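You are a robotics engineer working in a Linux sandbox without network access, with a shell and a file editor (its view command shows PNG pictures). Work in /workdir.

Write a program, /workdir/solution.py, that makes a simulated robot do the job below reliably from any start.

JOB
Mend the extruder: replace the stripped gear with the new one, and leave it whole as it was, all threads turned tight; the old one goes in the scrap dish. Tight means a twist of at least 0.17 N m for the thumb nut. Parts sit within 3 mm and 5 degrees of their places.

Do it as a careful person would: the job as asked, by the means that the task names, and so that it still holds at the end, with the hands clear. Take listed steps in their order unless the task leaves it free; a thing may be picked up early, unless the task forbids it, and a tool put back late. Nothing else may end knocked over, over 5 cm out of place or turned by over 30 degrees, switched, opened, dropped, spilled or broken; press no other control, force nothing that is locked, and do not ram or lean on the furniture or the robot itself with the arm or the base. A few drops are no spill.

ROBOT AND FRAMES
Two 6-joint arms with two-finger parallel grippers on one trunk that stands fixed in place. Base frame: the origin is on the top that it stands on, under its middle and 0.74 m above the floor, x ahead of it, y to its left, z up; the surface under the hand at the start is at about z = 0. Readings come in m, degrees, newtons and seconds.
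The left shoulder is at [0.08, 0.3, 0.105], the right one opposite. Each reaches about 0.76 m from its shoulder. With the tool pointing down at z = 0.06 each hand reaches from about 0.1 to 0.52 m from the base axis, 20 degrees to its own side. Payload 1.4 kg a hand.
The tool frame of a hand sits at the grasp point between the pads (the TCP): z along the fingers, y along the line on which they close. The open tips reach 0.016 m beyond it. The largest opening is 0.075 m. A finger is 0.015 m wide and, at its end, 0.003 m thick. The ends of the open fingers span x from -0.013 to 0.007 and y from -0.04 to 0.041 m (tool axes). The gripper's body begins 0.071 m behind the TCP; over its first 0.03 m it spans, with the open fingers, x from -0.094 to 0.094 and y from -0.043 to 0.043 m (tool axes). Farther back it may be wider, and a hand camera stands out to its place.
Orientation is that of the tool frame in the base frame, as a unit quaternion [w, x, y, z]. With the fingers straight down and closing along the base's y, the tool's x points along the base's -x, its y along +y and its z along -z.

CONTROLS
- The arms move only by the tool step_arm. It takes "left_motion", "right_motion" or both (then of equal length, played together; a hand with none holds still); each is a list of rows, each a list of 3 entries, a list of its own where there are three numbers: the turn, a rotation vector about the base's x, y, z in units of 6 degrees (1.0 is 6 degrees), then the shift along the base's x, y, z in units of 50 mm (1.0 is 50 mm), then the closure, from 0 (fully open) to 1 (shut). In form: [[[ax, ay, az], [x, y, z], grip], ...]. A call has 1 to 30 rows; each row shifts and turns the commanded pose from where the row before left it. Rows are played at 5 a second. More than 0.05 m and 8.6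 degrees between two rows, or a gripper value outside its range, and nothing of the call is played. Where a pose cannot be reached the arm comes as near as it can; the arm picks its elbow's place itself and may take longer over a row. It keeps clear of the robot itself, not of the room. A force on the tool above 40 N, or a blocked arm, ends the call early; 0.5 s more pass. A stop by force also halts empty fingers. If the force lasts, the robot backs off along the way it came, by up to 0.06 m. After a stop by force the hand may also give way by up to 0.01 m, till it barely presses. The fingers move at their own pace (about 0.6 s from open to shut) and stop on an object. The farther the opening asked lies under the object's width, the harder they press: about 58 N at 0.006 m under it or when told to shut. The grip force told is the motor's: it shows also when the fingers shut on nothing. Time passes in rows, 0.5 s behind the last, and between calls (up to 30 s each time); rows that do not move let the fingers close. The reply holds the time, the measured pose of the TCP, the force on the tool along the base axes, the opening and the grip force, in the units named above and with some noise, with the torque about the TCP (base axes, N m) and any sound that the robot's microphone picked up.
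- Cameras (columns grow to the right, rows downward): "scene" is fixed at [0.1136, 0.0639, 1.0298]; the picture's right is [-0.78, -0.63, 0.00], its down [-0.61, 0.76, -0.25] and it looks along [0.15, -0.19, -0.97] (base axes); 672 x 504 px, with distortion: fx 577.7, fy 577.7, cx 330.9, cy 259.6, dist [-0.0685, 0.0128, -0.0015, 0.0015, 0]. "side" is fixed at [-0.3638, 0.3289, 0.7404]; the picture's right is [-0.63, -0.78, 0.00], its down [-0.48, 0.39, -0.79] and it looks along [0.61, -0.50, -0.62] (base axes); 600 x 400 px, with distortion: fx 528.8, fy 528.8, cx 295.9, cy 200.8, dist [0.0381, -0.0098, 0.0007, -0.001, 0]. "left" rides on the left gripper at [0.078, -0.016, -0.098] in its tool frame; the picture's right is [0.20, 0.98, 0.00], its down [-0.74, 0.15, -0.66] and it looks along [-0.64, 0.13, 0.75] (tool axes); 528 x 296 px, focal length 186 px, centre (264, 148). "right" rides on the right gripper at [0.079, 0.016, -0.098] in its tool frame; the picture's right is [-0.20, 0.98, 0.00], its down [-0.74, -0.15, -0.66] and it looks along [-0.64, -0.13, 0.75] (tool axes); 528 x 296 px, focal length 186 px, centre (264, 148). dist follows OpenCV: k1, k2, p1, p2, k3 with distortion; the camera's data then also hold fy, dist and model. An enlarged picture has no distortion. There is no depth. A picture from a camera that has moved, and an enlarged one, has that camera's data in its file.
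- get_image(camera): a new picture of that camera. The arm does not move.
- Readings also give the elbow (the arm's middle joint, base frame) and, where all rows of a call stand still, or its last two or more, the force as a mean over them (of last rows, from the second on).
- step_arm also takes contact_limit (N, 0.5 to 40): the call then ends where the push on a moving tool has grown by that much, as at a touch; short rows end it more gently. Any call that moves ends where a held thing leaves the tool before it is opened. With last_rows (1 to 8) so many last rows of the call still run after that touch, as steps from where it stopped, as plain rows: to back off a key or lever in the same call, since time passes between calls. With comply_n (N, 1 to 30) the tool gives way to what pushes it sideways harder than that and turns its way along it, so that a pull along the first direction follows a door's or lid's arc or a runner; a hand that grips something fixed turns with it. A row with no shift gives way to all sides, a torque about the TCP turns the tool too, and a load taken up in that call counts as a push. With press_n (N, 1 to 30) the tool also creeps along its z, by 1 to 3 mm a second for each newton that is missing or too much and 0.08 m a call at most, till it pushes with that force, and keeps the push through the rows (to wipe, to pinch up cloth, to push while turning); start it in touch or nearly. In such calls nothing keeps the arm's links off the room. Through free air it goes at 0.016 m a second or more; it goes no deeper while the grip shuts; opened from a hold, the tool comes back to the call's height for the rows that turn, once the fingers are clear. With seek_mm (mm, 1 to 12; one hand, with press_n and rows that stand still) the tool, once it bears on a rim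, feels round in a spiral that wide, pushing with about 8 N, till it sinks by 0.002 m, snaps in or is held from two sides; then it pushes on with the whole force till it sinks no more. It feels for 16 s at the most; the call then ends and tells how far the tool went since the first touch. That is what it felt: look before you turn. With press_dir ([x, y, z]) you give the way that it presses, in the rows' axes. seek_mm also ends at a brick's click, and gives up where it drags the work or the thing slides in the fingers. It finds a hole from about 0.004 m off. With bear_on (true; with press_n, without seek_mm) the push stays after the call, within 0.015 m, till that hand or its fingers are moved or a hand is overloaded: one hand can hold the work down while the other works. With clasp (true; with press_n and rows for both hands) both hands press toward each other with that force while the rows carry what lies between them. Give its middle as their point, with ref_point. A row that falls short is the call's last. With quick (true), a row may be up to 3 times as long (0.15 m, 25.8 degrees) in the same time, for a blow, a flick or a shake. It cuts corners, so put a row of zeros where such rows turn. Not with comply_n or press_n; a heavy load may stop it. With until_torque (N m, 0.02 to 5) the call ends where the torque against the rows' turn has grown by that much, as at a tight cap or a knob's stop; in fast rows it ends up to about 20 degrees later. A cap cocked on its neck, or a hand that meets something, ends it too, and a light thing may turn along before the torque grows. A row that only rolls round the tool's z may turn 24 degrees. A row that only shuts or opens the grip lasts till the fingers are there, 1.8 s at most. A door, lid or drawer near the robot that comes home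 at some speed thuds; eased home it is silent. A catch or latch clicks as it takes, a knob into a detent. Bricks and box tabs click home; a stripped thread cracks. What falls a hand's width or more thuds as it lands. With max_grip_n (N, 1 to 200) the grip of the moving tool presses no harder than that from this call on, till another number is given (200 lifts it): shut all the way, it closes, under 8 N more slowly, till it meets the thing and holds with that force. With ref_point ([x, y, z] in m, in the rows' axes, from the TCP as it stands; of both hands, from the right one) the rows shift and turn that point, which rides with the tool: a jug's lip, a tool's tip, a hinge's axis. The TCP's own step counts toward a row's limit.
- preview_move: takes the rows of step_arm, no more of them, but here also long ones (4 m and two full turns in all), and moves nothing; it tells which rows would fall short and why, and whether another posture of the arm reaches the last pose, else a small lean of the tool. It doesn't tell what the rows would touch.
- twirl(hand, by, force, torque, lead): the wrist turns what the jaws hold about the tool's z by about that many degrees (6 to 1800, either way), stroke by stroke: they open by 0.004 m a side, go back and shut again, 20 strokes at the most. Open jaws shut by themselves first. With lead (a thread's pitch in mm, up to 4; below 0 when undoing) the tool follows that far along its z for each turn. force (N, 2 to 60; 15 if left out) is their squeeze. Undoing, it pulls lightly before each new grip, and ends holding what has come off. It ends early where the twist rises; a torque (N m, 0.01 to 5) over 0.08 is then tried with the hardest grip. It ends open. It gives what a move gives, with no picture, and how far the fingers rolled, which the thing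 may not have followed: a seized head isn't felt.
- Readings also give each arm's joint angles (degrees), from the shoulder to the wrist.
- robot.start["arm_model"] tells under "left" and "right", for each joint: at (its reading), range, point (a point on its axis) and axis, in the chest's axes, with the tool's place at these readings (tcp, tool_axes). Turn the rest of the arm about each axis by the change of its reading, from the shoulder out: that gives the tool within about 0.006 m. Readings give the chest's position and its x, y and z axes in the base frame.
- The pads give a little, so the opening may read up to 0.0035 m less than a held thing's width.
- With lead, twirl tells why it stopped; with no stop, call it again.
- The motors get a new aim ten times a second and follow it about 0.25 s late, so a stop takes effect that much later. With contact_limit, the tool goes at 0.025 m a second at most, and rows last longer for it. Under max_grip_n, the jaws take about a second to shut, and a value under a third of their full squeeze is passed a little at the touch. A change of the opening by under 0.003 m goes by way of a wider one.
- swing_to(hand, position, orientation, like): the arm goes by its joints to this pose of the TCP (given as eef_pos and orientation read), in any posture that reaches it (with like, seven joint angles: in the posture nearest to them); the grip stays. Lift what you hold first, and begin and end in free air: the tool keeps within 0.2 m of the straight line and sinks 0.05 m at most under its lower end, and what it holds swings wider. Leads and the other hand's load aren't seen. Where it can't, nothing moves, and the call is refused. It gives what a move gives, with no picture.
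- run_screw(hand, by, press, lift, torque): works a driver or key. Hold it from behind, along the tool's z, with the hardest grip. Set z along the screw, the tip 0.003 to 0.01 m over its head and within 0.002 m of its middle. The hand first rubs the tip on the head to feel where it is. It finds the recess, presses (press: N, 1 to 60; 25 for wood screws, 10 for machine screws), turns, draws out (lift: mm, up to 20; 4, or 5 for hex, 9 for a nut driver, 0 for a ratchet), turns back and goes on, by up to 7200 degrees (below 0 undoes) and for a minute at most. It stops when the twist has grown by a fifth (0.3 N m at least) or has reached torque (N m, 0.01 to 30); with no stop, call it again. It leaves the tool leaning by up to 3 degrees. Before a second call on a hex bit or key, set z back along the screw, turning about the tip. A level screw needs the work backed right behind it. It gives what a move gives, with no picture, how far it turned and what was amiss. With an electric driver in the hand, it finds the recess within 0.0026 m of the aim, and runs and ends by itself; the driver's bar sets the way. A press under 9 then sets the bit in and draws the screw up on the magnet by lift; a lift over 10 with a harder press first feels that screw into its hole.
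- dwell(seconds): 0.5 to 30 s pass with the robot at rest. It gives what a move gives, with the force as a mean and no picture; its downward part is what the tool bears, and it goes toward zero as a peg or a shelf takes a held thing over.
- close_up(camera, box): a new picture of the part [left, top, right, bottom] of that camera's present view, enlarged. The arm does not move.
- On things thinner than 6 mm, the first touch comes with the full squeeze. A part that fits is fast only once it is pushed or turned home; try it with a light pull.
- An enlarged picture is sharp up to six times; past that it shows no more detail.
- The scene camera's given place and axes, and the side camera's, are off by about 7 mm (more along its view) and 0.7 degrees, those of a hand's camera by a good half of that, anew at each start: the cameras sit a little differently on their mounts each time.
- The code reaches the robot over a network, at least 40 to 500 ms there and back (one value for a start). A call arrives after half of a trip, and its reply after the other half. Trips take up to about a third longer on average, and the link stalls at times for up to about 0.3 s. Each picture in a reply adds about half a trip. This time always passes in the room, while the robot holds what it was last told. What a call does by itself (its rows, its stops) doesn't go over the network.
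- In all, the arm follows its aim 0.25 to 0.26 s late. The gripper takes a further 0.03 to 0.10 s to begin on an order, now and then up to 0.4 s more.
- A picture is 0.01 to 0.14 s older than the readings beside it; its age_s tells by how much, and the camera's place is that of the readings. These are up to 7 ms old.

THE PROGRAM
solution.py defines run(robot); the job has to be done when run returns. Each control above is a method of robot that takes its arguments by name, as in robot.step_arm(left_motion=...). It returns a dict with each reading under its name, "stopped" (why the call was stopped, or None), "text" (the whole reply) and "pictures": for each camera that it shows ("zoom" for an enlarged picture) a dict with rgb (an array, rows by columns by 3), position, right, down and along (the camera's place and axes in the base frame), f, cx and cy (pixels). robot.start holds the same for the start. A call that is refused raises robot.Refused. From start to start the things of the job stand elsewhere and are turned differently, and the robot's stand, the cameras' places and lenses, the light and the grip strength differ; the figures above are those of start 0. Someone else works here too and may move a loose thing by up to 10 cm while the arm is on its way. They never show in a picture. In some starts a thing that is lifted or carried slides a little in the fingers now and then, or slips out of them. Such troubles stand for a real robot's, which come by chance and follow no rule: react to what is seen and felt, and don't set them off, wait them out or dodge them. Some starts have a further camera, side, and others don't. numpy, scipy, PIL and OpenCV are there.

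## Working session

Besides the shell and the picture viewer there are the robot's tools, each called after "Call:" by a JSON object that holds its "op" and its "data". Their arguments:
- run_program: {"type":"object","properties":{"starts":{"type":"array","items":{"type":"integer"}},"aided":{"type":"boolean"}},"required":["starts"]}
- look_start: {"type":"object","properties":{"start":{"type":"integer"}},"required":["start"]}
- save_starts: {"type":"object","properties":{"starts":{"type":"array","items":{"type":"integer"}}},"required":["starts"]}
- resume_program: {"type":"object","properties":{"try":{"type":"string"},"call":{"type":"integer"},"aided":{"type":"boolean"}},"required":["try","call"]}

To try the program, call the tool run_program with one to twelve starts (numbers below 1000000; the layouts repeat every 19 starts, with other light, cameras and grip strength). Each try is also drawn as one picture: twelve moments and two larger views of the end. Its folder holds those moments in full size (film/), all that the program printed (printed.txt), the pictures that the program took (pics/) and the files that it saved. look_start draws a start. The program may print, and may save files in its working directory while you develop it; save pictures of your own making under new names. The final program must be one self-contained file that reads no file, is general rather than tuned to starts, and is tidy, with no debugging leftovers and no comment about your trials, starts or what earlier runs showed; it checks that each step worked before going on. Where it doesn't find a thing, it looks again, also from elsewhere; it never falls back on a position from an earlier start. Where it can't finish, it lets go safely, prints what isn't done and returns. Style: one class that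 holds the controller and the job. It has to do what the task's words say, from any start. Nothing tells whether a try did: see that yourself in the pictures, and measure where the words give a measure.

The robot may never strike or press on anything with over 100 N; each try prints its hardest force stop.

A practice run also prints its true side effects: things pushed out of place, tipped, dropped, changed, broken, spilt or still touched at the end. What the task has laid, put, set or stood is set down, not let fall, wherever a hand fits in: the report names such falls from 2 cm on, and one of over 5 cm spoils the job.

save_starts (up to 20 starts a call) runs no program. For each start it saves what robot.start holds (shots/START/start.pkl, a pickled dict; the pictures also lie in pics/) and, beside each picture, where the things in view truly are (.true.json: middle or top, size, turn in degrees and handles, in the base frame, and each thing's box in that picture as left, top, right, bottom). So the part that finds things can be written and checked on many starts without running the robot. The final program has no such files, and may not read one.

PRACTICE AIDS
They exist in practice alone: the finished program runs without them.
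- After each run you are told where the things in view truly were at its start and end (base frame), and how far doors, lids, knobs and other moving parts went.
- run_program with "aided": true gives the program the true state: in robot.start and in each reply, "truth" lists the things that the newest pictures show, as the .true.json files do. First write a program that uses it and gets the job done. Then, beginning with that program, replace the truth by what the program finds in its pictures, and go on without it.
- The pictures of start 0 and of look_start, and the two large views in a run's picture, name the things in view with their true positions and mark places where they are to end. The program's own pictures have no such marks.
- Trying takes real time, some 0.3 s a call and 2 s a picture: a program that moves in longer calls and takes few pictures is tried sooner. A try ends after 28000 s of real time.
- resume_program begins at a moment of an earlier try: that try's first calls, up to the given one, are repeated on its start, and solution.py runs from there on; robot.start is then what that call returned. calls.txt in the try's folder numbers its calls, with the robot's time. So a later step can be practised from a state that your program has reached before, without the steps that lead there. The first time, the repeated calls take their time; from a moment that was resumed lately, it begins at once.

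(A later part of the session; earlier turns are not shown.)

```bash
cd /workdir/dev; wc -l src/*.py; cat mk.sh; cat e7.py; ls /workdir /workdir/runs | tail -60
```

```text
  383 src/10_head.py
  246 src/20_arm.py
  114 src/30_fit.py
  185 src/40_see.py
  179 src/45_find.py
  242 src/50_plan.py
  273 src/60_handle.py
  184 src/70_job.py
    2 src/90_run.py
 1808 total
#!/bin/bash
# usage: mk.sh [experiment file]
cd /workdir/dev
if [ -n "$1" ]; then cat src/[1-8]*.py dbg.py "$1" > ../solution.py; else cat src/*.py > ../solution.py; fi
python3 -m py_compile ../solution.py && rm -rf ../__pycache__
def run(robot):
    global excess_lean, righted
    j = Dev(robot, '/workdir/runs/018_start16/ck_153.pkl'); a = j.worker
    keep = excess_lean, righted
    def tumble(part, times):
        global excess_lean, righted
        def ex(h):
            lean = np.degrees(np.arctan2(h[0, 2], h[2, 2])); return lean - np.clip(lean, *LEANS)
        excess_lean = ex; righted = lambda h: swung(h, -ex(h)) @ pose(about_y(180), (0, 0, part.solids[0].z1 + 0.004))
        try:
            for k in range(times):
                part.fell = True
                if k:
                    tool = j.best_tool(a, part, part.pose, j.grips_on(part)); a.opening = FULL_OPENING
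                    j.travel(a, j.above(a, tool, least=0.035)); j.spot(j.hand_picture(a), part); j.sight_fallen(a, part); part.fell = True
                arm, tool = j.righting_grip(part); j.pick_up(arm, part, tool); j.park(arm, a)
        except Trouble as t: print('tumble', t); j.back_off(None)
        finally: excess_lean, righted = keep
    def restore(part):
        j.fetch(part, [a]); j.park(a, a)
    try:
        j.nuts[0].fell = True
        j.attempt(restore, j.nuts[0]); log('=== nut')
        tumble(j.knob, 2); log('=== tumbled'); j.attempt(restore, j.knob); log('=== knob')
        tumble(j.new_gear, 2); log('=== tumbled'); j.attempt(restore, j.new_gear); log('=== gear')
    except Exception:
        log(traceback.format_exc()); builtins.print(traceback.format_exc()[-700:])
/workdir:
dev
pics
runs
shots
solution.py
start0

/workdir/runs:
002_start0
003_start0
004_start0
005_start0
006_start0
006_start4
007_start4
008_start0
009_start0
010_start0
011_start0
012_start0
012_start19
012_start38
012_start57
012_start76
013_start0
013_start19
013_start38
013_start57
013_start95
014_start0
015_start57
016_start0
016_start1
016_start3
016_start7
017_start0
017_start11
017_start16
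017_start2
017_start5
017_start7
018_start0
018_start11
018_start15
018_start16
018_start17
018_start5
018_start7
018_start9
```

```bash
cd /workdir/dev; cat src/10_head.py src/20_arm.py
```

```text
"""Replace the stripped gear of the extruder and build it up again.

The arms' readings are some millimetres and degrees off, so every fine move is
guided by the hand camera: the outlines of known shapes are fitted to its
pictures, and each fit of the extruder also corrects a model of that arm.
Lengths are in metres, poses are 4 x 4 matrices, and the world frame is the one
in which the scene camera sees the table.
"""
from collections import namedtuple
from contextlib import suppress
from functools import lru_cache
from types import SimpleNamespace

import cv2
import numpy as np
from scipy.spatial import ConvexHull
from scipy.spatial.transform import Rotation

# An upright box (half sizes a, b) or cylinder (radius a, b None) from z0 to z1, perhaps with
# some teeth of some depth. Solids without `edges` only hide what lies behind them.
Solid = namedtuple("Solid", "x y a b z0 z1 edges teeth depth", defaults=(True, 0, 0))

# A kind of part: its shape standing on z = 0; the height of the grasp point over its foot, and its
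# width there; how far over its seat it meets its pin, and how far at most once it has slid home;
# the tilts at which it may come to rest after a fall; and, if its heading matters, the headings
# at which it can be gripped.
Kind = namedtuple("Kind", "solids grip width pin home rests rolls")
COVER = Kind([Solid(0, 0, 0.068, 0.022, 0, 0.010)], 0.0177, 0.044, 0.025, 0.0015, (), (0, 180))
NUT = Kind([Solid(0, 0, 0.01256, None, 0.0049, 0.0134), Solid(0, 0, 0.0065, None, 0, 0.0049)],
           0.021, 0.025, 0.011, 0.0078, (39, 90, 180), ())
KNOB = Kind([Solid(0, 0, 0.013, None, 0.0002, 0.0138, teeth=12, depth=0.00077),
             Solid(0, 0, 0.01164, None, 0.0136, 0.0171)], 0.018, 0.025, 0.013, 0.0018, (90, 180), range(0, 360, 10))
GEAR = Kind([Solid(0, 0, 0.0192, None, 0.0006, 0.0095, teeth=46, depth=0.0018),
             Solid(0, 0, 0.00795, None, 0.0095, 0.0198), Solid(0, 0, 0.00274, None, 0.0194, 0.0195)],
            0.027, 0.0155, 0.021, 0.0018, (90, 136, 180), ())

STUD_X, SHAFT_X, AXLE_X = 0.056, -0.009, 0.015
# Each part's kind, its colour, and its seat in the extruder's frame as x and z.
PARTS = {
    "feed knob": (KNOB, "teal", SHAFT_X, 0.094),
    "first thumb nut": (NUT, "warm", -STUD_X, 0.092),
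    "second thumb nut": (NUT, "warm", STUD_X, 0.092),
    "cover": (COVER, "warm", 0.0, 0.082),
    "stripped gear": (GEAR, "warm", AXLE_X, 0.059),
    "new gear": (GEAR, "white", AXLE_X, 0.059),
}
# The extruder's foot, deck, motor, legs, fittings, pinion, shaft and studs.
FRAME = [
    Solid(0, 0, 0.085, 0.035, 0.0039, 0.004),
    Solid(0, 0, 0.0677, 0.022, 0.0507, 0.0557),
    Solid(SHAFT_X, 0, 0.021, 0.021, 0.010, 0.050, False),
    *(Solid(x, 0, 0.005, 0.022, 0.004, 0.050, False) for x in (-0.054, 0.054)),
    Solid(0.012, 0, 0.005, 0.037, 0.042, 0.052, False),
    Solid(SHAFT_X, 0, 0.0075, None, 0.058, 0.067, False),
    Solid(SHAFT_X, 0, 0.0024, None, 0.069, 0.1068),
    *(Solid(x, 0, 0.0024, None, 0.082, 0.1025) for x in (-STUD_X, STUD_X)),
]
# What lies under the cover: its two posts, and the gear's axle and washer.
INSIDE = [
    *(Solid(x, 0, 0.0078, None, 0.0565, 0.0817) for x in (-STUD_X, STUD_X)),
    Solid(AXLE_X, 0, 0.0023, None, 0.059, 0.0785),
    Solid(AXLE_X, 0, 0.007, None, 0.0585, 0.059),
]
DISH, DISH_FLOOR = Solid(0, 0, 0.055, 0.045, 0, 0.025), 0.004
DISH_WALLS = [*(Solid(x, 0, 0.002, 0.045, 0, 0.025) for x in (-0.053, 0.053)),
              *(Solid(0, y, 0.055, 0.002, 0, 0.025) for y in (-0.043, 0.043))]
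# The leaflet's easel from the side, as y and z of its foot, top and back, and half its width.
EASEL, EASEL_HALF = np.array([(-0.0965, 0), (0.06, 0.265), (0.0965, 0)]), 0.21
TABLE_GREEN = np.array([0.39, 0.52, 0.42], np.float32)

# The studs' pitch, the length of thread that a nut runs down, and how far a gear keeps off its axle
# while it passes the top of the shaft.
PITCH, THREAD, SIDESTEP = 0.0008, 0.0043, 0.007
# The twist to which a nut is turned and the least that is accepted, both with room for the
# wrist's friction over the 0.17 N m that make it tight.
TIGHT, TIGHT_ENOUGH = 0.40, 0.29

# Sections of a finger in tool axes: z, least x, greatest x, thickness.
FINGER = [(0.016, -0.005, 0.0065, 0.003), (-0.006, -0.026, 0.007, 0.008), (-0.032, -0.053, 0.008, 0.021),
          (-0.048, -0.092, 0.008, 0.042), (-0.068, -0.092, 0.008, 0.042)]
FINGERTIP, PAD = np.array([0.0058, 0, 0.0155]), np.array([0, 0, 0.01])
# The carriage, wrist, camera stalk and camera as boxes: least x, greatest x, half width, two z.
HAND = [(-0.095, 0.008, 0.05, -0.052, -0.105), (-0.08, -0.012, 0.034, -0.105, -0.22),
        (-0.012, 0.064, 0.018, -0.106, -0.128), (0.064, 0.096, 0.03, -0.086, -0.125)]
FULL_OPENING = 0.075
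# How far the fingers can lean back and forward before the hand comes too near the table.
LEANS = -32, 43
JOINTS = [0, 1, 3, 4, 5, 6]
# The play in each joint, and all that is unknown of an arm at first (see make_arm).
PLAY = np.radians([0.2, 0.12, 0.12, 0.25, 0.3, 0.3])
FIRST_DOUBT = np.diag(np.r_[np.radians([1.5, 1.2, 1.2, 2.5, 2.5, 3.0]), 0.012, 0.012,
                            [0.001] * 3, np.radians([0.4] * 3), PLAY] ** 2)
DOWN = np.diag([-1.0, 1.0, -1.0])


class Trouble(Exception):
    """A step did not work."""


class Unseen(Trouble):
    """A held part is not made out."""


def turn(vector):
    return Rotation.from_rotvec(vector).as_matrix()


def turn_vector(matrix):
    return Rotation.from_matrix(matrix).as_rotvec()


def about_z(degrees):
    return turn([0, 0, np.radians(degrees)])


def about_y(degrees):
    return turn([0, np.radians(degrees), 0])


def pose(rotation=None, position=(0, 0, 0)):
    result = np.eye(4)
    result[:3, 3] = position
    if rotation is not None:
        result[:3, :3] = rotation
    return result


def shift(x=0.0, y=0.0, z=0.0):
    return pose(None, (x, y, z))


def inverse(t):
    return pose(t[:3, :3].T, -t[:3, :3].T @ t[:3, 3])


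def apply(t, points):
    return np.asarray(points) @ t[:3, :3].T + t[:3, 3]


def small_pose(step):
    """The pose for a shift step[:3] and a turn step[3:]."""
    return pose(turn(step[3:]), step[:3])


def pose_step(t):
    return np.r_[t[:3, 3], turn_vector(t[:3, :3])]


def difference(goal, now):
    """Shift and turn, in the outer frame's axes, that lead from one pose to another."""
    return np.r_[goal[:3, 3] - now[:3, 3], turn_vector(goal[:3, :3] @ now[:3, :3].T)]


def heading(t):
    return np.degrees(np.arctan2(-t[0, 1], t[1, 1]))


def tilt(t):
    return np.degrees(np.arccos(min(1.0, abs(t[2, 2]))))


def pointing_down(position, yaw):
    return pose(about_z(yaw) @ DOWN, position)


def turned(degrees):
    return pose(about_z(degrees))


def spread(position, degrees):
    """A 6 x 6 covariance of a pose from its standard deviations."""
    return np.diag(np.r_[np.broadcast_to(position, 3), np.radians(np.broadcast_to(degrees, 3))] ** 2)


def rates_of(function, count):
    """How a pose that depends on some numbers moves, in its own frame, with each of them."""
    here = inverse(function(np.zeros(count)))
    return np.transpose([pose_step(here @ function(1e-5 * unit)) / 1e-5 for unit in np.eye(count)])


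def moved_about(point, step, t):
    """A pose after a shift and a turn about a point, in the outer frame's axes."""
    return shift(*point) @ small_pose(step) @ shift(*-point) @ t


def doubt_about(point, doubt, t, kind):
    """The doubt of a part's pose in its own frame, from that of its motion about a point.
    Where its teeth stand is in doubt as well."""
    slope, teeth = rates_of(lambda step: moved_about(point, step, t), 6), kind.solids[0].teeth
    return slope @ doubt @ slope.T + spread(0, [0, 0, 150 / teeth if teeth else 0])


def swung(in_hand, degrees):
    """A part's pose in the hand after it has swung between the pads."""
    return moved_about(PAD, np.radians([0, 0, 0, 0, degrees, 0]), in_hand)


def excess_lean(in_hand):
    """By how much more than they can the fingers would have to lean to stand a part upright."""
    lean = np.degrees(np.arctan2(-in_hand[0, 2], -in_hand[2, 2]))
    return lean - np.clip(lean, *LEANS)


def righted(in_hand):
    return swung(in_hand, -excess_lean(in_hand))


def girth(part):
    """How wide a part is where it is gripped; one that has fallen is gripped by its rim."""
    rim = part.solids[0]
    return 2 * rim.a - rim.depth if part.fell else part.kind.width


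def placed(solids, x, z, edges=True):
    return [s._replace(x=s.x + x, z0=s.z0 + z, z1=s.z1 + z, edges=s.edges and edges) for s in solids]


def corners(solid):
    if solid.b is None:
        angles = np.arange(12) * np.pi / 6
        ring = solid.a * np.c_[np.cos(angles), np.sin(angles)]
    else:
        ring = np.array([[-1, -1], [1, -1], [1, 1], [-1, 1]]) * [solid.a, solid.b]
    return np.array([(solid.x + x, solid.y + y, z) for z in (solid.z0, solid.z1) for x, y in ring])


def points_of(solids):
    return np.vstack([corners(solid) for solid in solids])


def skin(first, second, spacing=0.01):
    """Points on the surface of the body between two level rectangles (z, x0, x1, y0, y1)."""
    ends = np.array([first, second])
    sizes = np.ptp(ends[:, 0]), (ends[:, 2] - ends[:, 1]).max(), (ends[:, 4] - ends[:, 3]).max()
    grid = np.stack(np.meshgrid(*(np.linspace(0, 1, int(size / spacing) + 2) for size in sizes)), -1).reshape(-1, 3)
    w, u, v = grid[((grid == 0) | (grid == 1)).any(1)].T
    z, x0, x1, y0, y1 = (ends[0] + w[:, None] * (ends[1] - ends[0])).T
    return np.c_[x0 + u * (x1 - x0), y0 + v * (y1 - y0), z]


def solid_skin(solid):
    sides = -solid.a, solid.a, -(solid.b or solid.a), solid.b or solid.a
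    points = skin((solid.z0, *sides), (solid.z1, *sides), 0.008)
    if solid.b is None:
        points[:, :2] *= solid.a / np.maximum(np.hypot(*points[:, :2].T), solid.a)[:, None]
    return points


def faces(points):
    """The planes that bound the convex hull of some points."""
    return np.unique(ConvexHull(points).equations.round(7), axis=0)


@lru_cache(maxsize=256)
def solid_faces(solid):
    return faces(corners(solid))


def gaps(bodies, points):
    """How far each point lies, at least, from the nearest of some convex bodies."""
    planes = np.vstack(bodies)
    firsts = np.cumsum([0, *map(len, bodies[:-1])])
    return np.maximum.reduceat(points @ planes[:, :3].T + planes[:, 3], firsts, axis=1).min(1)


def hidden(planes, eye, points, grow):
    """Which points a convex body, grown a little, hides from the eye."""
    rays = points - eye
    rate = rays @ planes[:, :3].T
    room = grow - planes[:, 3] - planes[:, :3] @ eye
    cross = room / np.where(np.abs(rate) < 1e-9, 1e-9, rate)
    enter = np.where(rate < -1e-9, cross, 0).max(1)
    leave = np.where(rate < -1e-9, 1, cross).min(1)
    return (enter < leave) & (enter < 1 - 3 * grow / np.linalg.norm(rays, axis=1))


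def tooth_outline(solid, eye, spacing):
    """Rows of point and tangent along the wavy rims of a toothed cylinder."""
    count = 4 * solid.teeth * max(1, round(np.pi * solid.a / solid.teeth / spacing / 2))
    angles = np.arange(count) * 2 * np.pi / count
    outward = np.c_[np.cos(angles), np.sin(angles), 0 * angles]
    sunk = solid.depth * (1 - np.cos(solid.teeth * angles)) / 2
    slant = solid.depth * solid.teeth * np.sin(solid.teeth * angles) / 2 / solid.a
    tangents = (np.cross((0, 0, 1), outward) - slant[:, None] * outward) / np.hypot(1, slant)[:, None]
    rim = (solid.a - sunk)[:, None] * outward + (solid.x, solid.y, 0)
    facing = (((eye - rim) * outward).sum(1) > 0) & (np.abs(slant) < 1) & (sunk < 0.0015)
    return np.vstack([np.c_[rim + (0, 0, z), tangents][facing | seen]
                      for z, seen in ((solid.z1, eye[2] > solid.z1), (solid.z0, eye[2] < solid.z0))])


def outline(solid, eye, spacing):
    """Rows of point and tangent along the edges that face the eye."""
    if solid.teeth:
        return tooth_outline(solid, eye, spacing)
    if solid.b is None:
        angles = np.linspace(0, 2 * np.pi, max(12, int(2 * np.pi * solid.a / spacing)), endpoint=False)
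        normals = np.c_[np.cos(angles), np.sin(angles)]
        rim = solid.a * normals
    else:
        sides = []
        for normal, depth, half in (((1, 0), solid.a, solid.b), ((0, 1), solid.b, solid.a),
                                    ((-1, 0), solid.a, solid.b), ((0, -1), solid.b, solid.a)):
            for along in np.arange(spacing / 2 - half, half, spacing):
                sides.append((*normal, depth * normal[0] - along * normal[1], depth * normal[1] + along * normal[0]))
        normals, rim = np.hsplit(np.array(sides), 2)
    rim = rim + (solid.x, solid.y)
    facing = ((eye[:2] - rim) * normals).sum(1) > 0
    zero = np.zeros(len(rim))
    rows = [np.c_[rim, zero + z, -normals[:, 1], normals[:, 0], zero][facing | seen]
            for z, seen in ((solid.z1, eye[2] > solid.z1), (solid.z0, eye[2] < solid.z0))]
    if solid.b is None:
        for i in np.flatnonzero(facing != np.roll(facing, 1)):
            normal = normals[i] + normals[i - 1]
            normal /= np.linalg.norm(normal)
            rows += [[(*((solid.x, solid.y) + solid.a * normal), z, 0, 0, 1)]
                     for z in np.arange(solid.z0 + spacing / 2, solid.z1, spacing)]
    return np.vstack(rows)


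def camera_pose(picture):
    axes = np.c_[picture["right"], picture["down"], picture["along"]]
    return pose(Rotation.from_matrix(axes).as_matrix(), picture["position"])


def pixels(picture, points):
    """Where points, given in the camera's frame, show in a picture."""
    depth = np.maximum(points[..., 2:], 1e-3)
    return points[..., :2] / depth * picture["f"] + (picture["cx"] - 0.5, picture["cy"] - 0.5)


def sample(image, places):
    places = places.astype(np.float32)
    return cv2.remap(image, places[..., 0], places[..., 1], cv2.INTER_LINEAR, borderMode=cv2.BORDER_REPLICATE)


def in_picture(picture, places, margin=2):
    rows, columns = picture["rgb"].shape[:2]
    return ((places >= margin) & (places < (columns - 1 - margin, rows - 1 - margin))).all(-1)


def colours(picture):
    """Masks of the colours that tell the things apart, balanced by the table's green."""
    image = cv2.GaussianBlur(picture["rgb"].astype(np.float32) / 255, (0, 0), 0.7)
    red, green, blue = cv2.split(image)
    table = (green > 1.06 * red) & (green > 1.08 * blue) & (green > 0.15) & (red > 0.5 * green)
    if table.mean() > 0.03:
        image *= TABLE_GREEN / np.median(image[table], axis=0)
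    hue, strength, light = cv2.split(cv2.cvtColor(image, cv2.COLOR_RGB2HSV))
    masks = {
        "table": (hue > 95) & (hue < 165) & (strength > 0.14) & (strength < 0.5) & (light > 0.12),
        "white": (strength < 0.14) & (light > 0.42),
        "red": ((hue < 10) | (hue > 335)) & (strength > 0.4) & (light > 0.12),
        "warm": (hue >= 10) & (hue < 85) & (strength > 0.38) & (light > 0.1),
        "teal": (hue > 165) & (hue < 210) & (strength > 0.45) & (light > 0.1),
    }
    return {name: mask.astype(np.float32) for name, mask in masks.items()}


def pattern(solid, hollow=0.0):
    """Points that show a solid's colour in a picture, and points just around it."""
    def ring(grown):
        if solid.b is None:
            rim = corners(solid._replace(a=solid.a + grown))[:12, :2]
        else:
            a, b = solid.a + grown, solid.b + grown
            rim = np.array([(u * a, v * b) for u in np.linspace(-1, 1, 7) for v in np.linspace(-1, 1, 5)
                            if 1 in (abs(u), abs(v))])
        return np.c_[rim, np.full(len(rim), (solid.z0 + solid.z1) / 2)]

    depth = (solid.b or solid.a) - hollow
    return np.vstack([ring(-0.002), ring(-0.6 * depth)]), np.vstack([ring(0.004), ring(0.009)])


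def easel_pattern():
    """Points on the leaflet's sheet, and points just past its foot and sides."""
    def sheet(across, up):
        return [(u * EASEL_HALF, *(EASEL[0] + v * (EASEL[1] - EASEL[0]))) for u in across for v in up]

    across = np.linspace(-0.97, 0.97, 9)
    return (np.array(sheet(across, (0.02, 0.1, 0.3, 0.6, 0.9))),
            np.array(sheet(across, (-0.02, -0.07)) + sheet((-1.12, -1.04, 1.04, 1.12), (0.05, 0.15, 0.3))))


class ExtruderRepair:
    """The controller for both arms and the job itself."""

    def __init__(self, robot):
        self.robot = robot
        self.state = robot.start
        self.random = np.random.default_rng(0)
        self.arms = [self.make_arm(name) for name in ("left", "right")]
        self.finger_skin = np.vstack([skin((*a[:3], 0, a[3]), (*b[:3], 0, b[3])) for a, b in zip(FINGER, FINGER[1:])])
        self.hand_skin = np.vstack([skin((z0, x0, x1, -y, y), (z1, x0, x1, -y, y), 0.012)
                                    for x0, x1, y, z0, z1 in HAND])
        # A part is mounted (`raised` over its seat), held (`in_hand`), lying (`pose`) or else lost.
        # One that `fell` has not been seen upright since.
        self.parts = [SimpleNamespace(name=name, kind=kind, colour=colour, seat=shift(x, 0, z), raised=0.0,
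                                      mounted=name != "new gear", in_hand=None, pose=None, heading=0.0,
                                      fell=False, solids=kind.solids,
                                      pattern=pattern(kind.solids[0], 0.008 if kind is GEAR else 0))
                      for name, (kind, colour, x, z) in PARTS.items()]
        self.knob, *self.nuts, self.cover, self.old_gear, self.new_gear = self.parts
        self.dish = SimpleNamespace(name="scrap dish", kind=None, colour="red", pose=None, heading=0.0,
                                    solids=DISH_WALLS, pattern=pattern(DISH))
        self.extruder = self.easel = self.overview = self.bare = self.kept_free = self.worker = None

    # The arms' models

    def make_arm(self, name):
        """An arm's chain of joints and what is known of its errors: joint offsets (6),
        place of its foot (2), seat of its hand (6) and play in the joints (6)."""
        model = self.state["arm_model"][name]
        chest = np.array(self.state["chest position"])
        axes = np.array(model["axis"])[JOINTS]
        arm = SimpleNamespace(
            name=name,
            zero=np.radians(model["at"])[JOINTS],
            limits=np.radians(model["range"])[JOINTS],
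            points=np.array(model["point"])[JOINTS] + chest,
            axes=axes / np.linalg.norm(axes, axis=1, keepdims=True),
            tool=pose(Rotation.from_matrix(np.transpose(model["tool_axes"])).as_matrix(), model["tcp"] + chest),
            errors=np.zeros(20), doubt=FIRST_DOUBT, lens=self.state["pictures"][name],
            opening=FULL_OPENING, free_push=0.0, calibrated=False, resting=False, holds=None)
        arm.angles = arm.aim = arm.zero
        arm.nominal_mount = inverse(self.reading(arm)) @ camera_pose(arm.lens)
        arm.mount = arm.nominal_mount
        outward = 15 * np.sign(arm.points[0, 1])
        arm.rest = pointing_down(np.r_[arm.points[0, :2], 0.16] + about_z(outward) @ [0.21, 0, 0], outward)
        return arm

    @staticmethod
    def chain(arm, angles):
        """The tool's pose at these joint angles, and its Jacobian."""
        link, axes, points = np.eye(4), [], []
        for axis, point, angle in zip(arm.axes, arm.points, angles - arm.zero):
            axes.append(link[:3, :3] @ axis)
            points.append(apply(link, point))
            rotation = cv2.Rodrigues(axis * angle)[0]
            link = link @ pose(rotation, point - rotation @ point)
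        tool = link @ arm.tool
        return tool, np.vstack([np.cross(axes, tool[:3, 3] - points).T, np.transpose(axes)])

    def reading(self, arm):
        w, x, y, z = self.state[arm.name + "_orientation"]
        return pose(Rotation.from_quat([x, y, z, w]).as_matrix(), self.state[arm.name + "_eef_pos"])

    def tool_at(self, arm, angles, errors=None):
        """Where the tool truly is when the joints read these angles."""
        e = arm.errors if errors is None else errors
        return shift(*e[6:8]) @ self.chain(arm, angles + e[:6] + e[14:])[0] @ small_pose(e[8:14])

    def tool(self, arm):
        return self.tool_at(arm, arm.angles)

    def joints_for(self, arm, goal, margin=1.5):
        """Joint readings that bring the tool truly to a pose, or None if it is out of reach."""
        e = arm.errors
        goal = shift(*-e[6:8]) @ goal @ inverse(small_pose(e[8:14]))
        forward = -goal[:3, 0]
        outward = goal[:3, 3] + 0.044 * forward - 0.17 * goal[:3, 2] - arm.points[0]
        bearing = np.arctan2(outward[1], outward[0])
        roll = (np.arctan2(forward[1], forward[0]) - bearing + np.pi) % (2 * np.pi) - np.pi
        angles = np.array([bearing * arm.axes[0, 2], 0.2, 1.6, 1.3, np.pi / 2, roll * np.sign(arm.axes[5, 2])])
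        for _ in range(20):
            now, jacobian = self.chain(arm, angles)
            miss = difference(goal, now)
            if np.abs(miss).max() < 1e-5:
                angles = angles - e[:6] - e[14:]
                room = np.minimum(angles - arm.limits[:, 0], arm.limits[:, 1] - angles)
                return angles if room.min() > np.radians(margin) and angles[2] > np.radians(20) else None
            step = np.linalg.solve(jacobian.T @ jacobian + 1e-6 * np.eye(6), jacobian.T @ miss)
            angles = angles + step * min(1.0, 0.5 / np.abs(step).max())
        return None

    def leaning(self, arm, goal, most=36):
        """A pose, leaned outward as little as it takes to reach it, or None."""
        outward = goal[:3, 3] - arm.points[0]
        axis = np.array([outward[1], -outward[0], 0]) / np.hypot(*outward[:2])
        for lean in range(0, most + 1, 4):
            leaned = pose(turn(axis * np.radians(lean)) @ goal[:3, :3], goal[:3, 3])
            if self.joints_for(arm, leaned, margin=3) is not None:
                return leaned
        return None

    @staticmethod
    def bearing(arm, position):
        """The direction in which a position lies from an arm's foot."""
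        return np.degrees(np.arctan2(*(position[:2] - arm.points[0, :2])[::-1]))

    def other(self, arm):
        return self.arms[arm is self.arms[0]]

    def width(self, arm):
        return self.state[arm.name + "_width"]

    def push(self, arm):
        """The upward force on the tool, beyond what it last read in free air."""
        return self.state.get(arm.name + "_mean force", self.state[arm.name + "_wrist_force"])[2] - arm.free_push

    def twist(self, arm):
        return self.state[arm.name + "_ft_torque"][2]

    def note(self, arm, angles, reading):
        """Take in an arm's joint readings, sharpened by the reading of its tool. What was
        known of the play in a joint fades as that joint moves."""
        now, jacobian = self.chain(arm, angles)
        weighted = jacobian.T * [100, 100, 100, 1, 1, 1]
        angles = angles + np.linalg.solve(weighted @ jacobian + np.eye(6), weighted @ difference(reading, now))
        travel = np.degrees(np.abs(angles - arm.angles))
        kept = np.r_[np.ones(14), np.exp(-np.maximum(travel - 0.05, 0))]
        arm.errors *= kept
        arm.doubt = arm.doubt * np.outer(kept, kept) + np.diag(
            np.r_[np.radians(0.015) ** 2 * travel, np.zeros(8), PLAY ** 2 * (1 - kept[14:] ** 2)])
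        arm.angles = angles

    # Moving

    def play(self, arm, steps, rest=0, **options):
        """Play rows, each a shift and a turn in the base's axes, then some rows at rest.
        Returns whether a torque limit ended them; any other stop is a trouble."""
        grip = float(np.clip(1 - arm.opening / FULL_OPENING, 0, 1))
        rows = [[(np.degrees(step[3:]) / 6).tolist(), (step[:3] / 0.05).tolist(), grip]
                for step in [*steps, *np.zeros((rest, 6))]]
        arm.resting = False
        for first in range(0, len(rows), 30):
            self.state = self.robot.step_arm(**{arm.name + "_motion": rows[first:first + 30]}, **options)
            for each in self.arms:
                self.note(each, np.radians(self.state[each.name + "_joint angles"])[JOINTS], self.reading(each))
            stopped = self.state["stopped"]
            if stopped:
                arm.aim = arm.angles
            part = arm.holds
            if part:
                part.heading = heading(self.tool(arm) @ part.in_hand)
                if self.width(arm) < part.kind.width / 2:
                    arm.holds, part.fell = None, bool(part.kind.rests)
                    raise Trouble(f"the {part.name} slipped out of the fingers")
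            if stopped and "until_torque" in options and "torque" in stopped:
                return True
            if stopped:
                raise Trouble(f"the {arm.name} hand was {stopped}")
        return False

    def follow(self, arm, way, pace=0.025, roll=0.13, rest=2, touching=False, grip_first=False, **options):
        """Move smoothly through joint readings, by at most `pace` and `roll` a row.

        `arm.aim` is where the soft joints would rest if nothing held the tool: while it
        is `touching`, the tool presses the harder the farther it stays from there.
        """
        way = np.array([arm.aim, *way])
        poses = [self.chain(arm, angles)[0] for angles in way]
        legs = [difference(b, a) for a, b in zip(poses, poses[1:])]
        turns = [max(np.linalg.norm(leg[3:]), np.abs(change).max()) for leg, change in zip(legs, np.diff(way, axis=0))]
        rows = np.r_[0, np.cumsum([max(np.linalg.norm(leg[:3]) / pace, angle / roll, 1e-6)
                                   for leg, angle in zip(legs, turns)])]
        share = np.linspace(0, 1, int(np.ceil(rows[-1] * 1.2)) + 1)
        share = np.r_[[0] * grip_first, 0.6 * share + 0.4 * share ** 2 * (3 - 2 * share)]
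        poses = [self.chain(arm, np.array([np.interp(at, rows, joint) for joint in way.T]))[0]
                 for at in share * rows[-1]]
        steps = [difference(b, a).round(7) for a, b in zip(poses, poses[1:])]
        if max(np.linalg.norm(step[3:]) for step in steps) > 0.148:
            options["quick"] = True
        stopped = self.play(arm, steps, rest, **options)
        arm.aim = way[-1] if touching and not stopped else arm.angles
        return stopped

    def aim(self, arm):
        return self.tool_at(arm, arm.aim)

    def move(self, arm, goal, **options):
        """Move the tool in a straight line to a pose."""
        now = self.aim(arm)
        step = difference(goal, now)
        count = int(max(np.linalg.norm(step[:3]) / 0.015, np.linalg.norm(step[3:]) / 0.15)) + 1
        way = [self.joints_for(arm, pose(turn(step[3:] * k) @ now[:3, :3], now[:3, 3] + step[:3] * k), 0.5)
               for k in np.arange(1, count + 1) / count]
        if way[-1] is None:
            raise Trouble(f"the {arm.name} hand does not reach {goal[:3, 3].round(3)}")
        return self.follow(arm, [angles for angles in way if angles is not None], **options)

    def miss(self, arm, goal, within, square):
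        """What is left of the way to a pose, without the turns that are too slight to
        matter, or None if the tool is there."""
        miss = difference(goal, self.tool(arm))
        tilted, twisted = np.linalg.norm(miss[3:5]) > 0.02, abs(miss[5]) > square
        if tilted or twisted or np.linalg.norm(miss[:2]) > within or abs(miss[2]) > max(within, 0.0015):
            return miss * [1, 1, 1, tilted, tilted, twisted]
        return None

    def settle(self, arm, goal, within, square=0.03):
        """Move to a pose in free air, and correct what the joints' friction leaves over."""
        for _ in range(7):
            miss = self.miss(arm, goal, within, square)
            if miss is None:
                return
            if np.linalg.norm(miss[:3]) > 0.005 or np.linalg.norm(miss[3:]) > 0.05:
                self.move(arm, goal, pace=0.012)
            else:
                self.play(arm, [0.7 * miss], rest=2)
                arm.aim = arm.angles
            if self.push(arm) > 12:
                raise Trouble(f"the {arm.name} hand has met something")
        if np.linalg.norm(difference(goal, self.tool(arm))[:3]) > within + 0.003:
            raise Trouble(f"the {arm.name} hand does not get to {goal[:3, 3].round(3)}")

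    def set_opening(self, arm, opening, rest=1):
        arm.opening = opening
        self.play(arm, [], rest)

    def lower(self, arm, depth, force=5.0, step=0.002):
        """Go down in short steps until the tool bears on something. Returns whether it does."""
        for _ in range(int(np.ceil(depth / step))):
            if self.push(arm) > force:
                break
            self.move(arm, shift(z=-step) @ self.aim(arm), touching=True)
        return self.push(arm) > force

    def relax(self, arm):
        """Stop pressing, and stay in place."""
        self.follow(arm, [arm.angles], touching=True)

    def raised(self, arm, tool, height):
        """A pose straight over another, leaned if the reach ends there."""
        goal = shift(z=height) @ tool
        leaned = None if self.joints_for(arm, goal, 0.5) is not None else self.leaning(arm, goal)
        return goal if leaned is None else leaned

    def rise(self, arm, height):
        self.move(arm, self.raised(arm, self.tool(arm), height), pace=0.01)
```

```bash
cd /workdir/dev; cat src/30_fit.py src/40_see.py
```

```text
    # Fitting outlines to pictures

    @staticmethod
    def visible_edges(picture, solids, seen_as, screens):
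        """Visible edge points of a shape: in its frame, in the picture, their normals
        there, and how they move in the picture with the shape's pose."""
        eye = inverse(seen_as)[:3, 3]
        spacing = float(np.clip(4 * np.linalg.norm(eye) / picture["f"], 0.0006, 0.002))
        bodies = [solid_faces(solid) for solid in solids]
        rows = []
        for i, solid in enumerate(solids):
            if solid.edges:
                part = outline(solid, eye, spacing)
                for j, body in enumerate(bodies):
                    if j != i:
                        part = part[~hidden(body, eye, part[:, :3], 0.0005)]
                rows.append(part)
        rows = np.vstack(rows)
        for screen in screens:
            rows = rows[~hidden(screen, np.zeros(3), apply(seen_as, rows[:, :3]), 0.0007)]
        rows = rows[in_picture(picture, pixels(picture, apply(seen_as, rows[:, :3])))]
        points = rows[:, :3]

        def moved(by):
            return (pixels(picture, apply(seen_as, points + 1e-5 * by)) - places) / 1e-5

        places = pixels(picture, apply(seen_as, points))
        tangents = moved(rows[:, 3:])
        normals = tangents[:, ::-1] * (1, -1) / (np.linalg.norm(tangents, axis=1, keepdims=True) + 1e-9)
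        rates = np.stack([moved(axis) for axis in np.eye(3)]
                         + [moved(np.cross(axis, points)) for axis in np.eye(3)], -1)
        return places, normals, rates

    @staticmethod
    def nearest_edges(image, places, normals, reach):
        """Distance along each normal to the likeliest edge, and how clear that edge is."""
        steps = np.arange(-reach - 2, reach + 2.01, 0.5)
        line = places[:, None] + steps[:, None] * normals[:, None]
        sideways = normals[:, None, ::-1] * (1, -1)
        profile = sum(sample(image, line + k * sideways) for k in (-1.5, 0, 1.5)) / 3
        change = np.linalg.norm(profile[:, 4:] - profile[:, :-4], axis=2)
        before, here, after = change[:, :-2], change[:, 1:-1], change[:, 2:]
        steps = steps[3:-3]
        score = ((here >= before) & (here > after)) * np.sqrt(np.minimum(here, 60)) * np.exp(-(steps / reach) ** 2)
        best = np.arange(len(places)), score.argmax(1)
        bend = np.minimum(before[best] - 2 * here[best] + after[best], -1e-6)
        distance = steps[best[1]] + np.clip(0.25 * (before[best] - after[best]) / bend, -0.5, 0.5)
        return distance, np.clip((here[best] - 4) / 16, 0, 1) * (score[best] > 0)

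    def likely_steps(self, image, places, normals, rates, doubt):
        """Search the poses that the doubt allows for those whose outline lies on edges."""
        pick = np.linspace(0, len(places) - 1, min(len(places), 200)).astype(int)
        places, normals, rates = places[pick], normals[pick], rates[pick]
        gx, gy = (cv2.Sobel(image, cv2.CV_32F, *d) / 8 for d in ((1, 0), (0, 1)))
        tensor = np.dstack([(gx * gx).sum(2), (gx * gy).sum(2), (gy * gy).sum(2)])
        tensor /= (tensor[..., :1] + tensor[..., 2:]) + 40
        weights = np.c_[normals[:, 0] ** 2 - 0.3, 2 * normals[:, 0] * normals[:, 1], normals[:, 1] ** 2 - 0.3]
        root = np.linalg.cholesky(doubt)
        extent = np.sqrt(((rates @ root) ** 2).sum((1, 2)).mean())
        draws, width = np.zeros((1, 6)), 1.2
        while True:
            blur = max(1.0, extent * width / 6)
            field = cv2.GaussianBlur(tensor, (0, 0), blur)
            draws = draws[self.random.integers(len(draws), size=1500)] + self.random.normal(0, width, (1500, 6))
            where = places + np.einsum("pik,nk->npi", rates @ root, draws)
            score = (sample(field, where) * weights).sum(2).mean(1) * np.exp(-0.004 * (draws ** 2).sum(1))
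            draws = draws[np.argsort(-score)[:60]]
            if blur == 1.0:
                return draws[[0, 15, 40]] @ root.T
            width *= 0.5

    def refine(self, picture, image, solids, seen_as, step, doubt, screens):
        """Draw a shape's outline onto the edges near it, beginning a step away from `seen_as`."""
        unit, prior = max(1.0, picture["f"] / 600), np.linalg.inv(doubt)
        for reach in (5, 4, 3, 2, 2):
            places, normals, rates = self.visible_edges(picture, solids, seen_as @ small_pose(step), screens)
            if len(places) < 20:
                return SimpleNamespace(share=0.0, merit=-np.inf)
            distance, clarity = self.nearest_edges(image, places, normals, reach * unit)
            slope = np.einsum("pi,pik->pk", normals, rates)
            change = np.zeros(6)
            for _ in range(5):
                miss = (distance - slope @ change) / unit
                weight = clarity / (1 + (miss / (0.3 * reach)) ** 2) ** 2 / unit ** 2
                information = slope.T @ (slope * weight[:, None])
                change = np.linalg.solve(information + prior, slope.T @ (weight * distance) - prior @ step)
            step = step + change
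        return SimpleNamespace(
            pose=seen_as @ small_pose(step), information=information, count=len(places),
            share=np.mean((np.abs(miss) < 1.2) & (clarity > 0.15)),
            merit=np.mean(np.minimum(1, 2 * clarity) / (1 + miss ** 2)) - 0.002 * step @ prior @ step)

    def fit(self, picture, solids, seen_as, doubt, screens=()):
        """Fit a shape to a picture, starting from its pose `seen_as` in the camera's frame.

        Returns the better pose, the information that the picture holds on it, and the
        share of the outline that lies on edges.
        """
        image = cv2.GaussianBlur(picture["rgb"].astype(np.float32), (0, 0), 0.8)
        best = SimpleNamespace(share=0.0, merit=-np.inf)
        places, normals, rates = self.visible_edges(picture, solids, seen_as, screens)
        if len(places) < 20:
            return best
        for _ in range(2):
            for step in [np.zeros(6), *self.likely_steps(image, places, normals, rates, doubt)]:
                best = max(best, self.refine(picture, image, solids, seen_as, step, doubt, screens),
                           key=lambda found: found.merit)
            if best.share > 0.85:
                break
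        if best.share and solids[0].teeth:
            tooth = 360 / solids[0].teeth
            best.pose = best.pose @ turned(-tooth * round(heading(inverse(seen_as) @ best.pose) / tooth))
        return best

    # Seeing with a hand camera

    def camera(self, arm, errors=None):
        return self.tool_at(arm, arm.angles, errors) @ arm.mount

    def hand_picture(self, arm, points=None, margin=0.01):
        """A picture from a hand, enlarged around some points if they are given."""
        whole = arm.lens
        size = np.array(whole["rgb"].shape[1::-1])
        middle, zoom = size / 2, 1.0
        if points is not None:
            seen = apply(inverse(self.camera(arm)), points)
            places = pixels(whole, seen)
            pad = margin * whole["f"] / max(np.median(seen[:, 2]), 0.05)
            low, high = np.clip(places.min(0) - pad, 0, size), np.clip(places.max(0) + pad, 0, size)
            zoom = float(np.clip((size / np.maximum(high - low, 1)).min(), 1, 6))
            middle = np.clip((low + high) / 2, size / zoom / 2, size - size / zoom / 2)
        box = np.r_[middle - size / zoom / 2, middle + size / zoom / 2].round().astype(int).tolist()
        picture = self.robot.close_up(camera=arm.name, box=box)["pictures"]["zoom"]
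        self.note(arm, arm.angles, camera_pose(picture) @ inverse(arm.nominal_mount))
        return dict(picture, pose=self.camera(arm))

    def screens(self, arm, held=True):
        """The fingers, and what they hold, as bodies in the camera's frame."""
        half = self.width(arm) / 2
        bodies = [[(x, side * (half + out), z) for z, low, high, thick in FINGER[k:k + 2]
                   for x in (low, high) for out in (0, thick)] for side in (1, -1) for k in range(len(FINGER) - 1)]
        if held and arm.holds:
            bodies += [apply(arm.holds.in_hand, corners(solid)) for solid in arm.holds.solids]
        return [faces(apply(inverse(arm.mount), body)) for body in bodies]

    def find_fingertips(self, arm):
        """Correct the camera's place on the hand by where the open fingertips show."""
        picture = self.hand_picture(arm, apply(self.tool(arm), FINGERTIP + [[0, -0.04, 0], [0, 0.04, 0]]), 0.012)
        ys, zs = np.arange(-0.056, 0.056, 1e-4), np.arange(0.036, -0.012, -1e-4)
        plane = np.stack(np.broadcast_arrays(FINGERTIP[0], ys[None], zs[:, None]), -1)
        image = sample(cv2.GaussianBlur(picture["rgb"].astype(np.float32), (0, 0), 0.8),
                       pixels(picture, apply(inverse(arm.nominal_mount), plane)))
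        colour = 2 * image[..., 1] - (image[..., 0] + image[..., 2]) / 2
        tips = []
        for side in (ys < 0, ys > 0):
            half = colour[:, side]
            finger, table = np.percentile(half[-60:], 12), np.median(half[:250])
            count, labels, stats, _ = cv2.connectedComponentsWithStats((half < (finger + table) / 2).astype(np.uint8))
            if table - finger < 20 or count < 2:
                return False
            blob = labels == 1 + stats[1:, cv2.CC_STAT_AREA].argmax()
            top = np.argmax(blob.sum(1) >= 12)
            end = blob[top + 10:top + 20]
            if not (0 < top < len(zs) - 40 and 20 < end.sum(1).mean() < 50):
                return False
            tips.append((FINGERTIP[0], ys[side][end.any(0)].mean(), zs[top]))
        tips, eye = np.array(tips), arm.nominal_mount[:3, 3]
        offset = FINGERTIP - eye - (tips.mean(0) - eye) * (FULL_OPENING + 0.0033) / (tips[1, 1] - tips[0, 1])
        if abs(tips[1, 2] - tips[0, 2]) > 0.003 or np.linalg.norm(offset) > 0.014:
            return False
        arm.mount = shift(*offset) @ arm.nominal_mount
        return True

    def extruder_shape(self, without=None):
        """The extruder's solids as it stands now; `without` a part, that one shows no edges."""
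        solids = FRAME + placed(INSIDE, 0, 0, not self.cover.mounted)
        for part in self.parts:
            if part.mounted:
                shows = part is not without and part.kind is not GEAR
                solids += placed(part.solids, part.seat[0, 3], part.seat[2, 3] + part.raised, shows)
        return solids

    def where(self, part):
        return self.extruder @ shift(z=part.raised) @ part.seat if part.mounted else part.pose

    def sight(self, arm, picture, solids, where, loose, convinces):
        """Fit a shape whose pose is known to within `loose`, and correct the arm's model by it.
        Returns the shape's pose, or None unless the fit convinces."""
        def seen_with(errors):
            return inverse(self.camera(arm, errors)) @ where

        errors, before = arm.errors, seen_with(arm.errors)
        slope = rates_of(lambda change: seen_with(errors + change), 20)
        doubt = slope @ arm.doubt @ slope.T + loose
        found = self.fit(picture, solids, before, doubt, self.screens(arm))
        if not convinces(found):
            return None
        gain = arm.doubt @ slope.T @ np.linalg.inv(doubt)
        for _ in range(2):
            step = pose_step(inverse(seen_with(arm.errors)) @ found.pose)
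            arm.errors = errors + gain @ (step + slope @ (arm.errors - errors))
        left = np.linalg.inv(np.linalg.inv(doubt) + found.information / 4)
        arm.doubt = arm.doubt - gain @ (doubt - left) @ gain.T
        return self.camera(arm) @ found.pose

    @staticmethod
    def shows(picture, part, found):
        """Whether a fit is that of a part: by its outline alone, or else with the help of its colour."""
        if not 0.5 < found.share < 0.8:
            return found.share > 0.5
        places = pixels(picture, apply(found.pose, part.pattern[0]))
        return sample(colours(picture)[part.colour], places[None]).mean() > 0.3

    def sight_extruder(self, arm, without=None):
        """Correct an arm's model by a picture of the extruder."""
        solids = self.extruder_shape(without)
        for more_doubt in (0, 0.02, 0.2):
            arm.doubt = arm.doubt + more_doubt * FIRST_DOUBT
            picture = self.hand_picture(arm, apply(self.extruder, points_of(solids)), 0.004 if arm.calibrated else 0.02)
            if self.sight(arm, picture, solids, self.extruder, spread(0.0001, 0.05),
                          lambda found: found.share > 0.62) is not None:
                return
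        raise Trouble(f"the {arm.name} camera does not make out the extruder")

    def sight_lying(self, arm, part):
        """Measure where a part lies. If it is not about there, it counts as lost."""
        before = part.pose
        picture = self.hand_picture(arm, apply(before, points_of(part.solids)), 0.012)
        loose = doubt_about(before[:3, 3], spread([0.004, 0.004, 0.0005], [0.3, 0.3, 3]), before, part.kind)
        seen = self.sight(arm, picture, part.solids, before, loose, lambda found: self.shows(picture, part, found))
        if seen is None:
            part.pose = None
            raise Trouble(f"the {part.name} is not where it was")
        part.heading = heading(seen)
        part.pose = pose(about_z(part.heading - heading(before)) @ before[:3, :3], seen[:3, 3])
        if part.kind is COVER:
            # The hole for the shaft tells the cover's ends apart.
            spots = [[(x + dx, dy, 0.010) for dx in (-0.001, 0.001) for dy in (-0.001, 0.001)]
                     for x in (SHAFT_X, -SHAFT_X, 0)]
            places = pixels(picture, apply(inverse(self.camera(arm)) @ seen, spots))
            hole, mirrored, plain = sample(picture["rgb"].astype(np.float32), places).mean(1)
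            if np.linalg.norm(mirrored - plain) > 2 * np.linalg.norm(hole - plain) + 10:
                self.note_lying(part, part.heading + 180, seen[:3, 3])
                raise Trouble("the cover lies the other way round")

    def sight_fallen(self, arm, part):
        """See which way up a part lies that has fallen."""
        shape = points_of(part.solids)
        middle = apply(part.pose, shape).mean(0)
        picture = self.hand_picture(arm, middle[None], 0.036)
        best, lean, where = -np.inf, None, None
        for rest in (0, *part.kind.rests):
            for yaw in part.heading + np.arange(0, 360, 30 if rest % 180 else 360):
                guess = pose(about_z(yaw) @ about_y(rest))
                points = apply(guess, shape)
                guess[:3, 3] = *(middle - points.mean(0))[:2], self.floor_at(middle) - points[:, 2].min()
                doubt = doubt_about(middle, spread([0.005, 0.005, 0.002], [1, 1, 12]), guess, part.kind)
                found = self.fit(picture, part.solids, inverse(picture["pose"]) @ guess, doubt, self.screens(arm))
                if self.shows(picture, part, found) and found.count * (found.merit - 0.4) > best:
                    best, lean, where = found.count * (found.merit - 0.4), rest, picture["pose"] @ found.pose
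        if where is None:
            part.pose = None
            raise Trouble(f"the {part.name} is not made out where it fell")
        part.fell, part.heading = lean != 0, heading(where)
        part.pose = pose(about_z(part.heading) @ about_y(lean), where[:3, 3])

    def sight_held(self, arm):
        """Measure how the hand holds its part, which may have slid and swung between the pads."""
        part, fits = arm.holds, []
        points = apply(self.tool(arm) @ part.in_hand, points_of(part.solids))
        for scale, swings in ((1, [0]), (3, [0, -20, 20, -40, 40])):
            picture = self.hand_picture(arm, points, 0.006 * scale)
            loose = spread([0.002 * scale, 0.0004, 0.002 * scale], [0.4, 2.5 * scale, 0.4])
            for guess in (swung(part.in_hand, swing) for swing in swings):
                fits.append(self.fit(picture, part.solids, inverse(arm.mount) @ guess,
                                     doubt_about(PAD, loose, guess, part.kind), self.screens(arm, held=False)))
            best = max(fits, key=lambda found: found.merit)
            if best.share > 0.75:
                break
        if best.share < 0.55:
            raise Unseen(f"the {part.name} is not made out in the hand")
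        part.in_hand = arm.mount @ best.pose

    def sight_mounted(self, arm, part):
        """Measure how far over its seat a part sits. Returns whether it is upright on its pin."""
        self.sight_extruder(arm, without=part)
        where = self.where(part)
        picture = self.hand_picture(arm, apply(where, points_of(part.solids)), 0.008)
        rest = [solid for solid in self.extruder_shape(part) if solid.edges]
        screens = self.screens(arm) + [faces(apply(inverse(picture["pose"]) @ self.extruder, corners(solid)))
                                       for solid in rest]
        doubt = doubt_about(where[:3, 3], spread([0.0005, 0.0005, 0.003], [1.5, 1.5, 0.3]), where, part.kind)
        found = self.fit(picture, part.solids, inverse(picture["pose"]) @ where, doubt, screens)
        if not self.shows(picture, part, found):
            return False
        off = inverse(self.extruder @ part.seat) @ picture["pose"] @ found.pose
        part.raised = off[2, 3]
        return np.hypot(*off[:2, 3]) < 0.0025 and tilt(off) < 4
```

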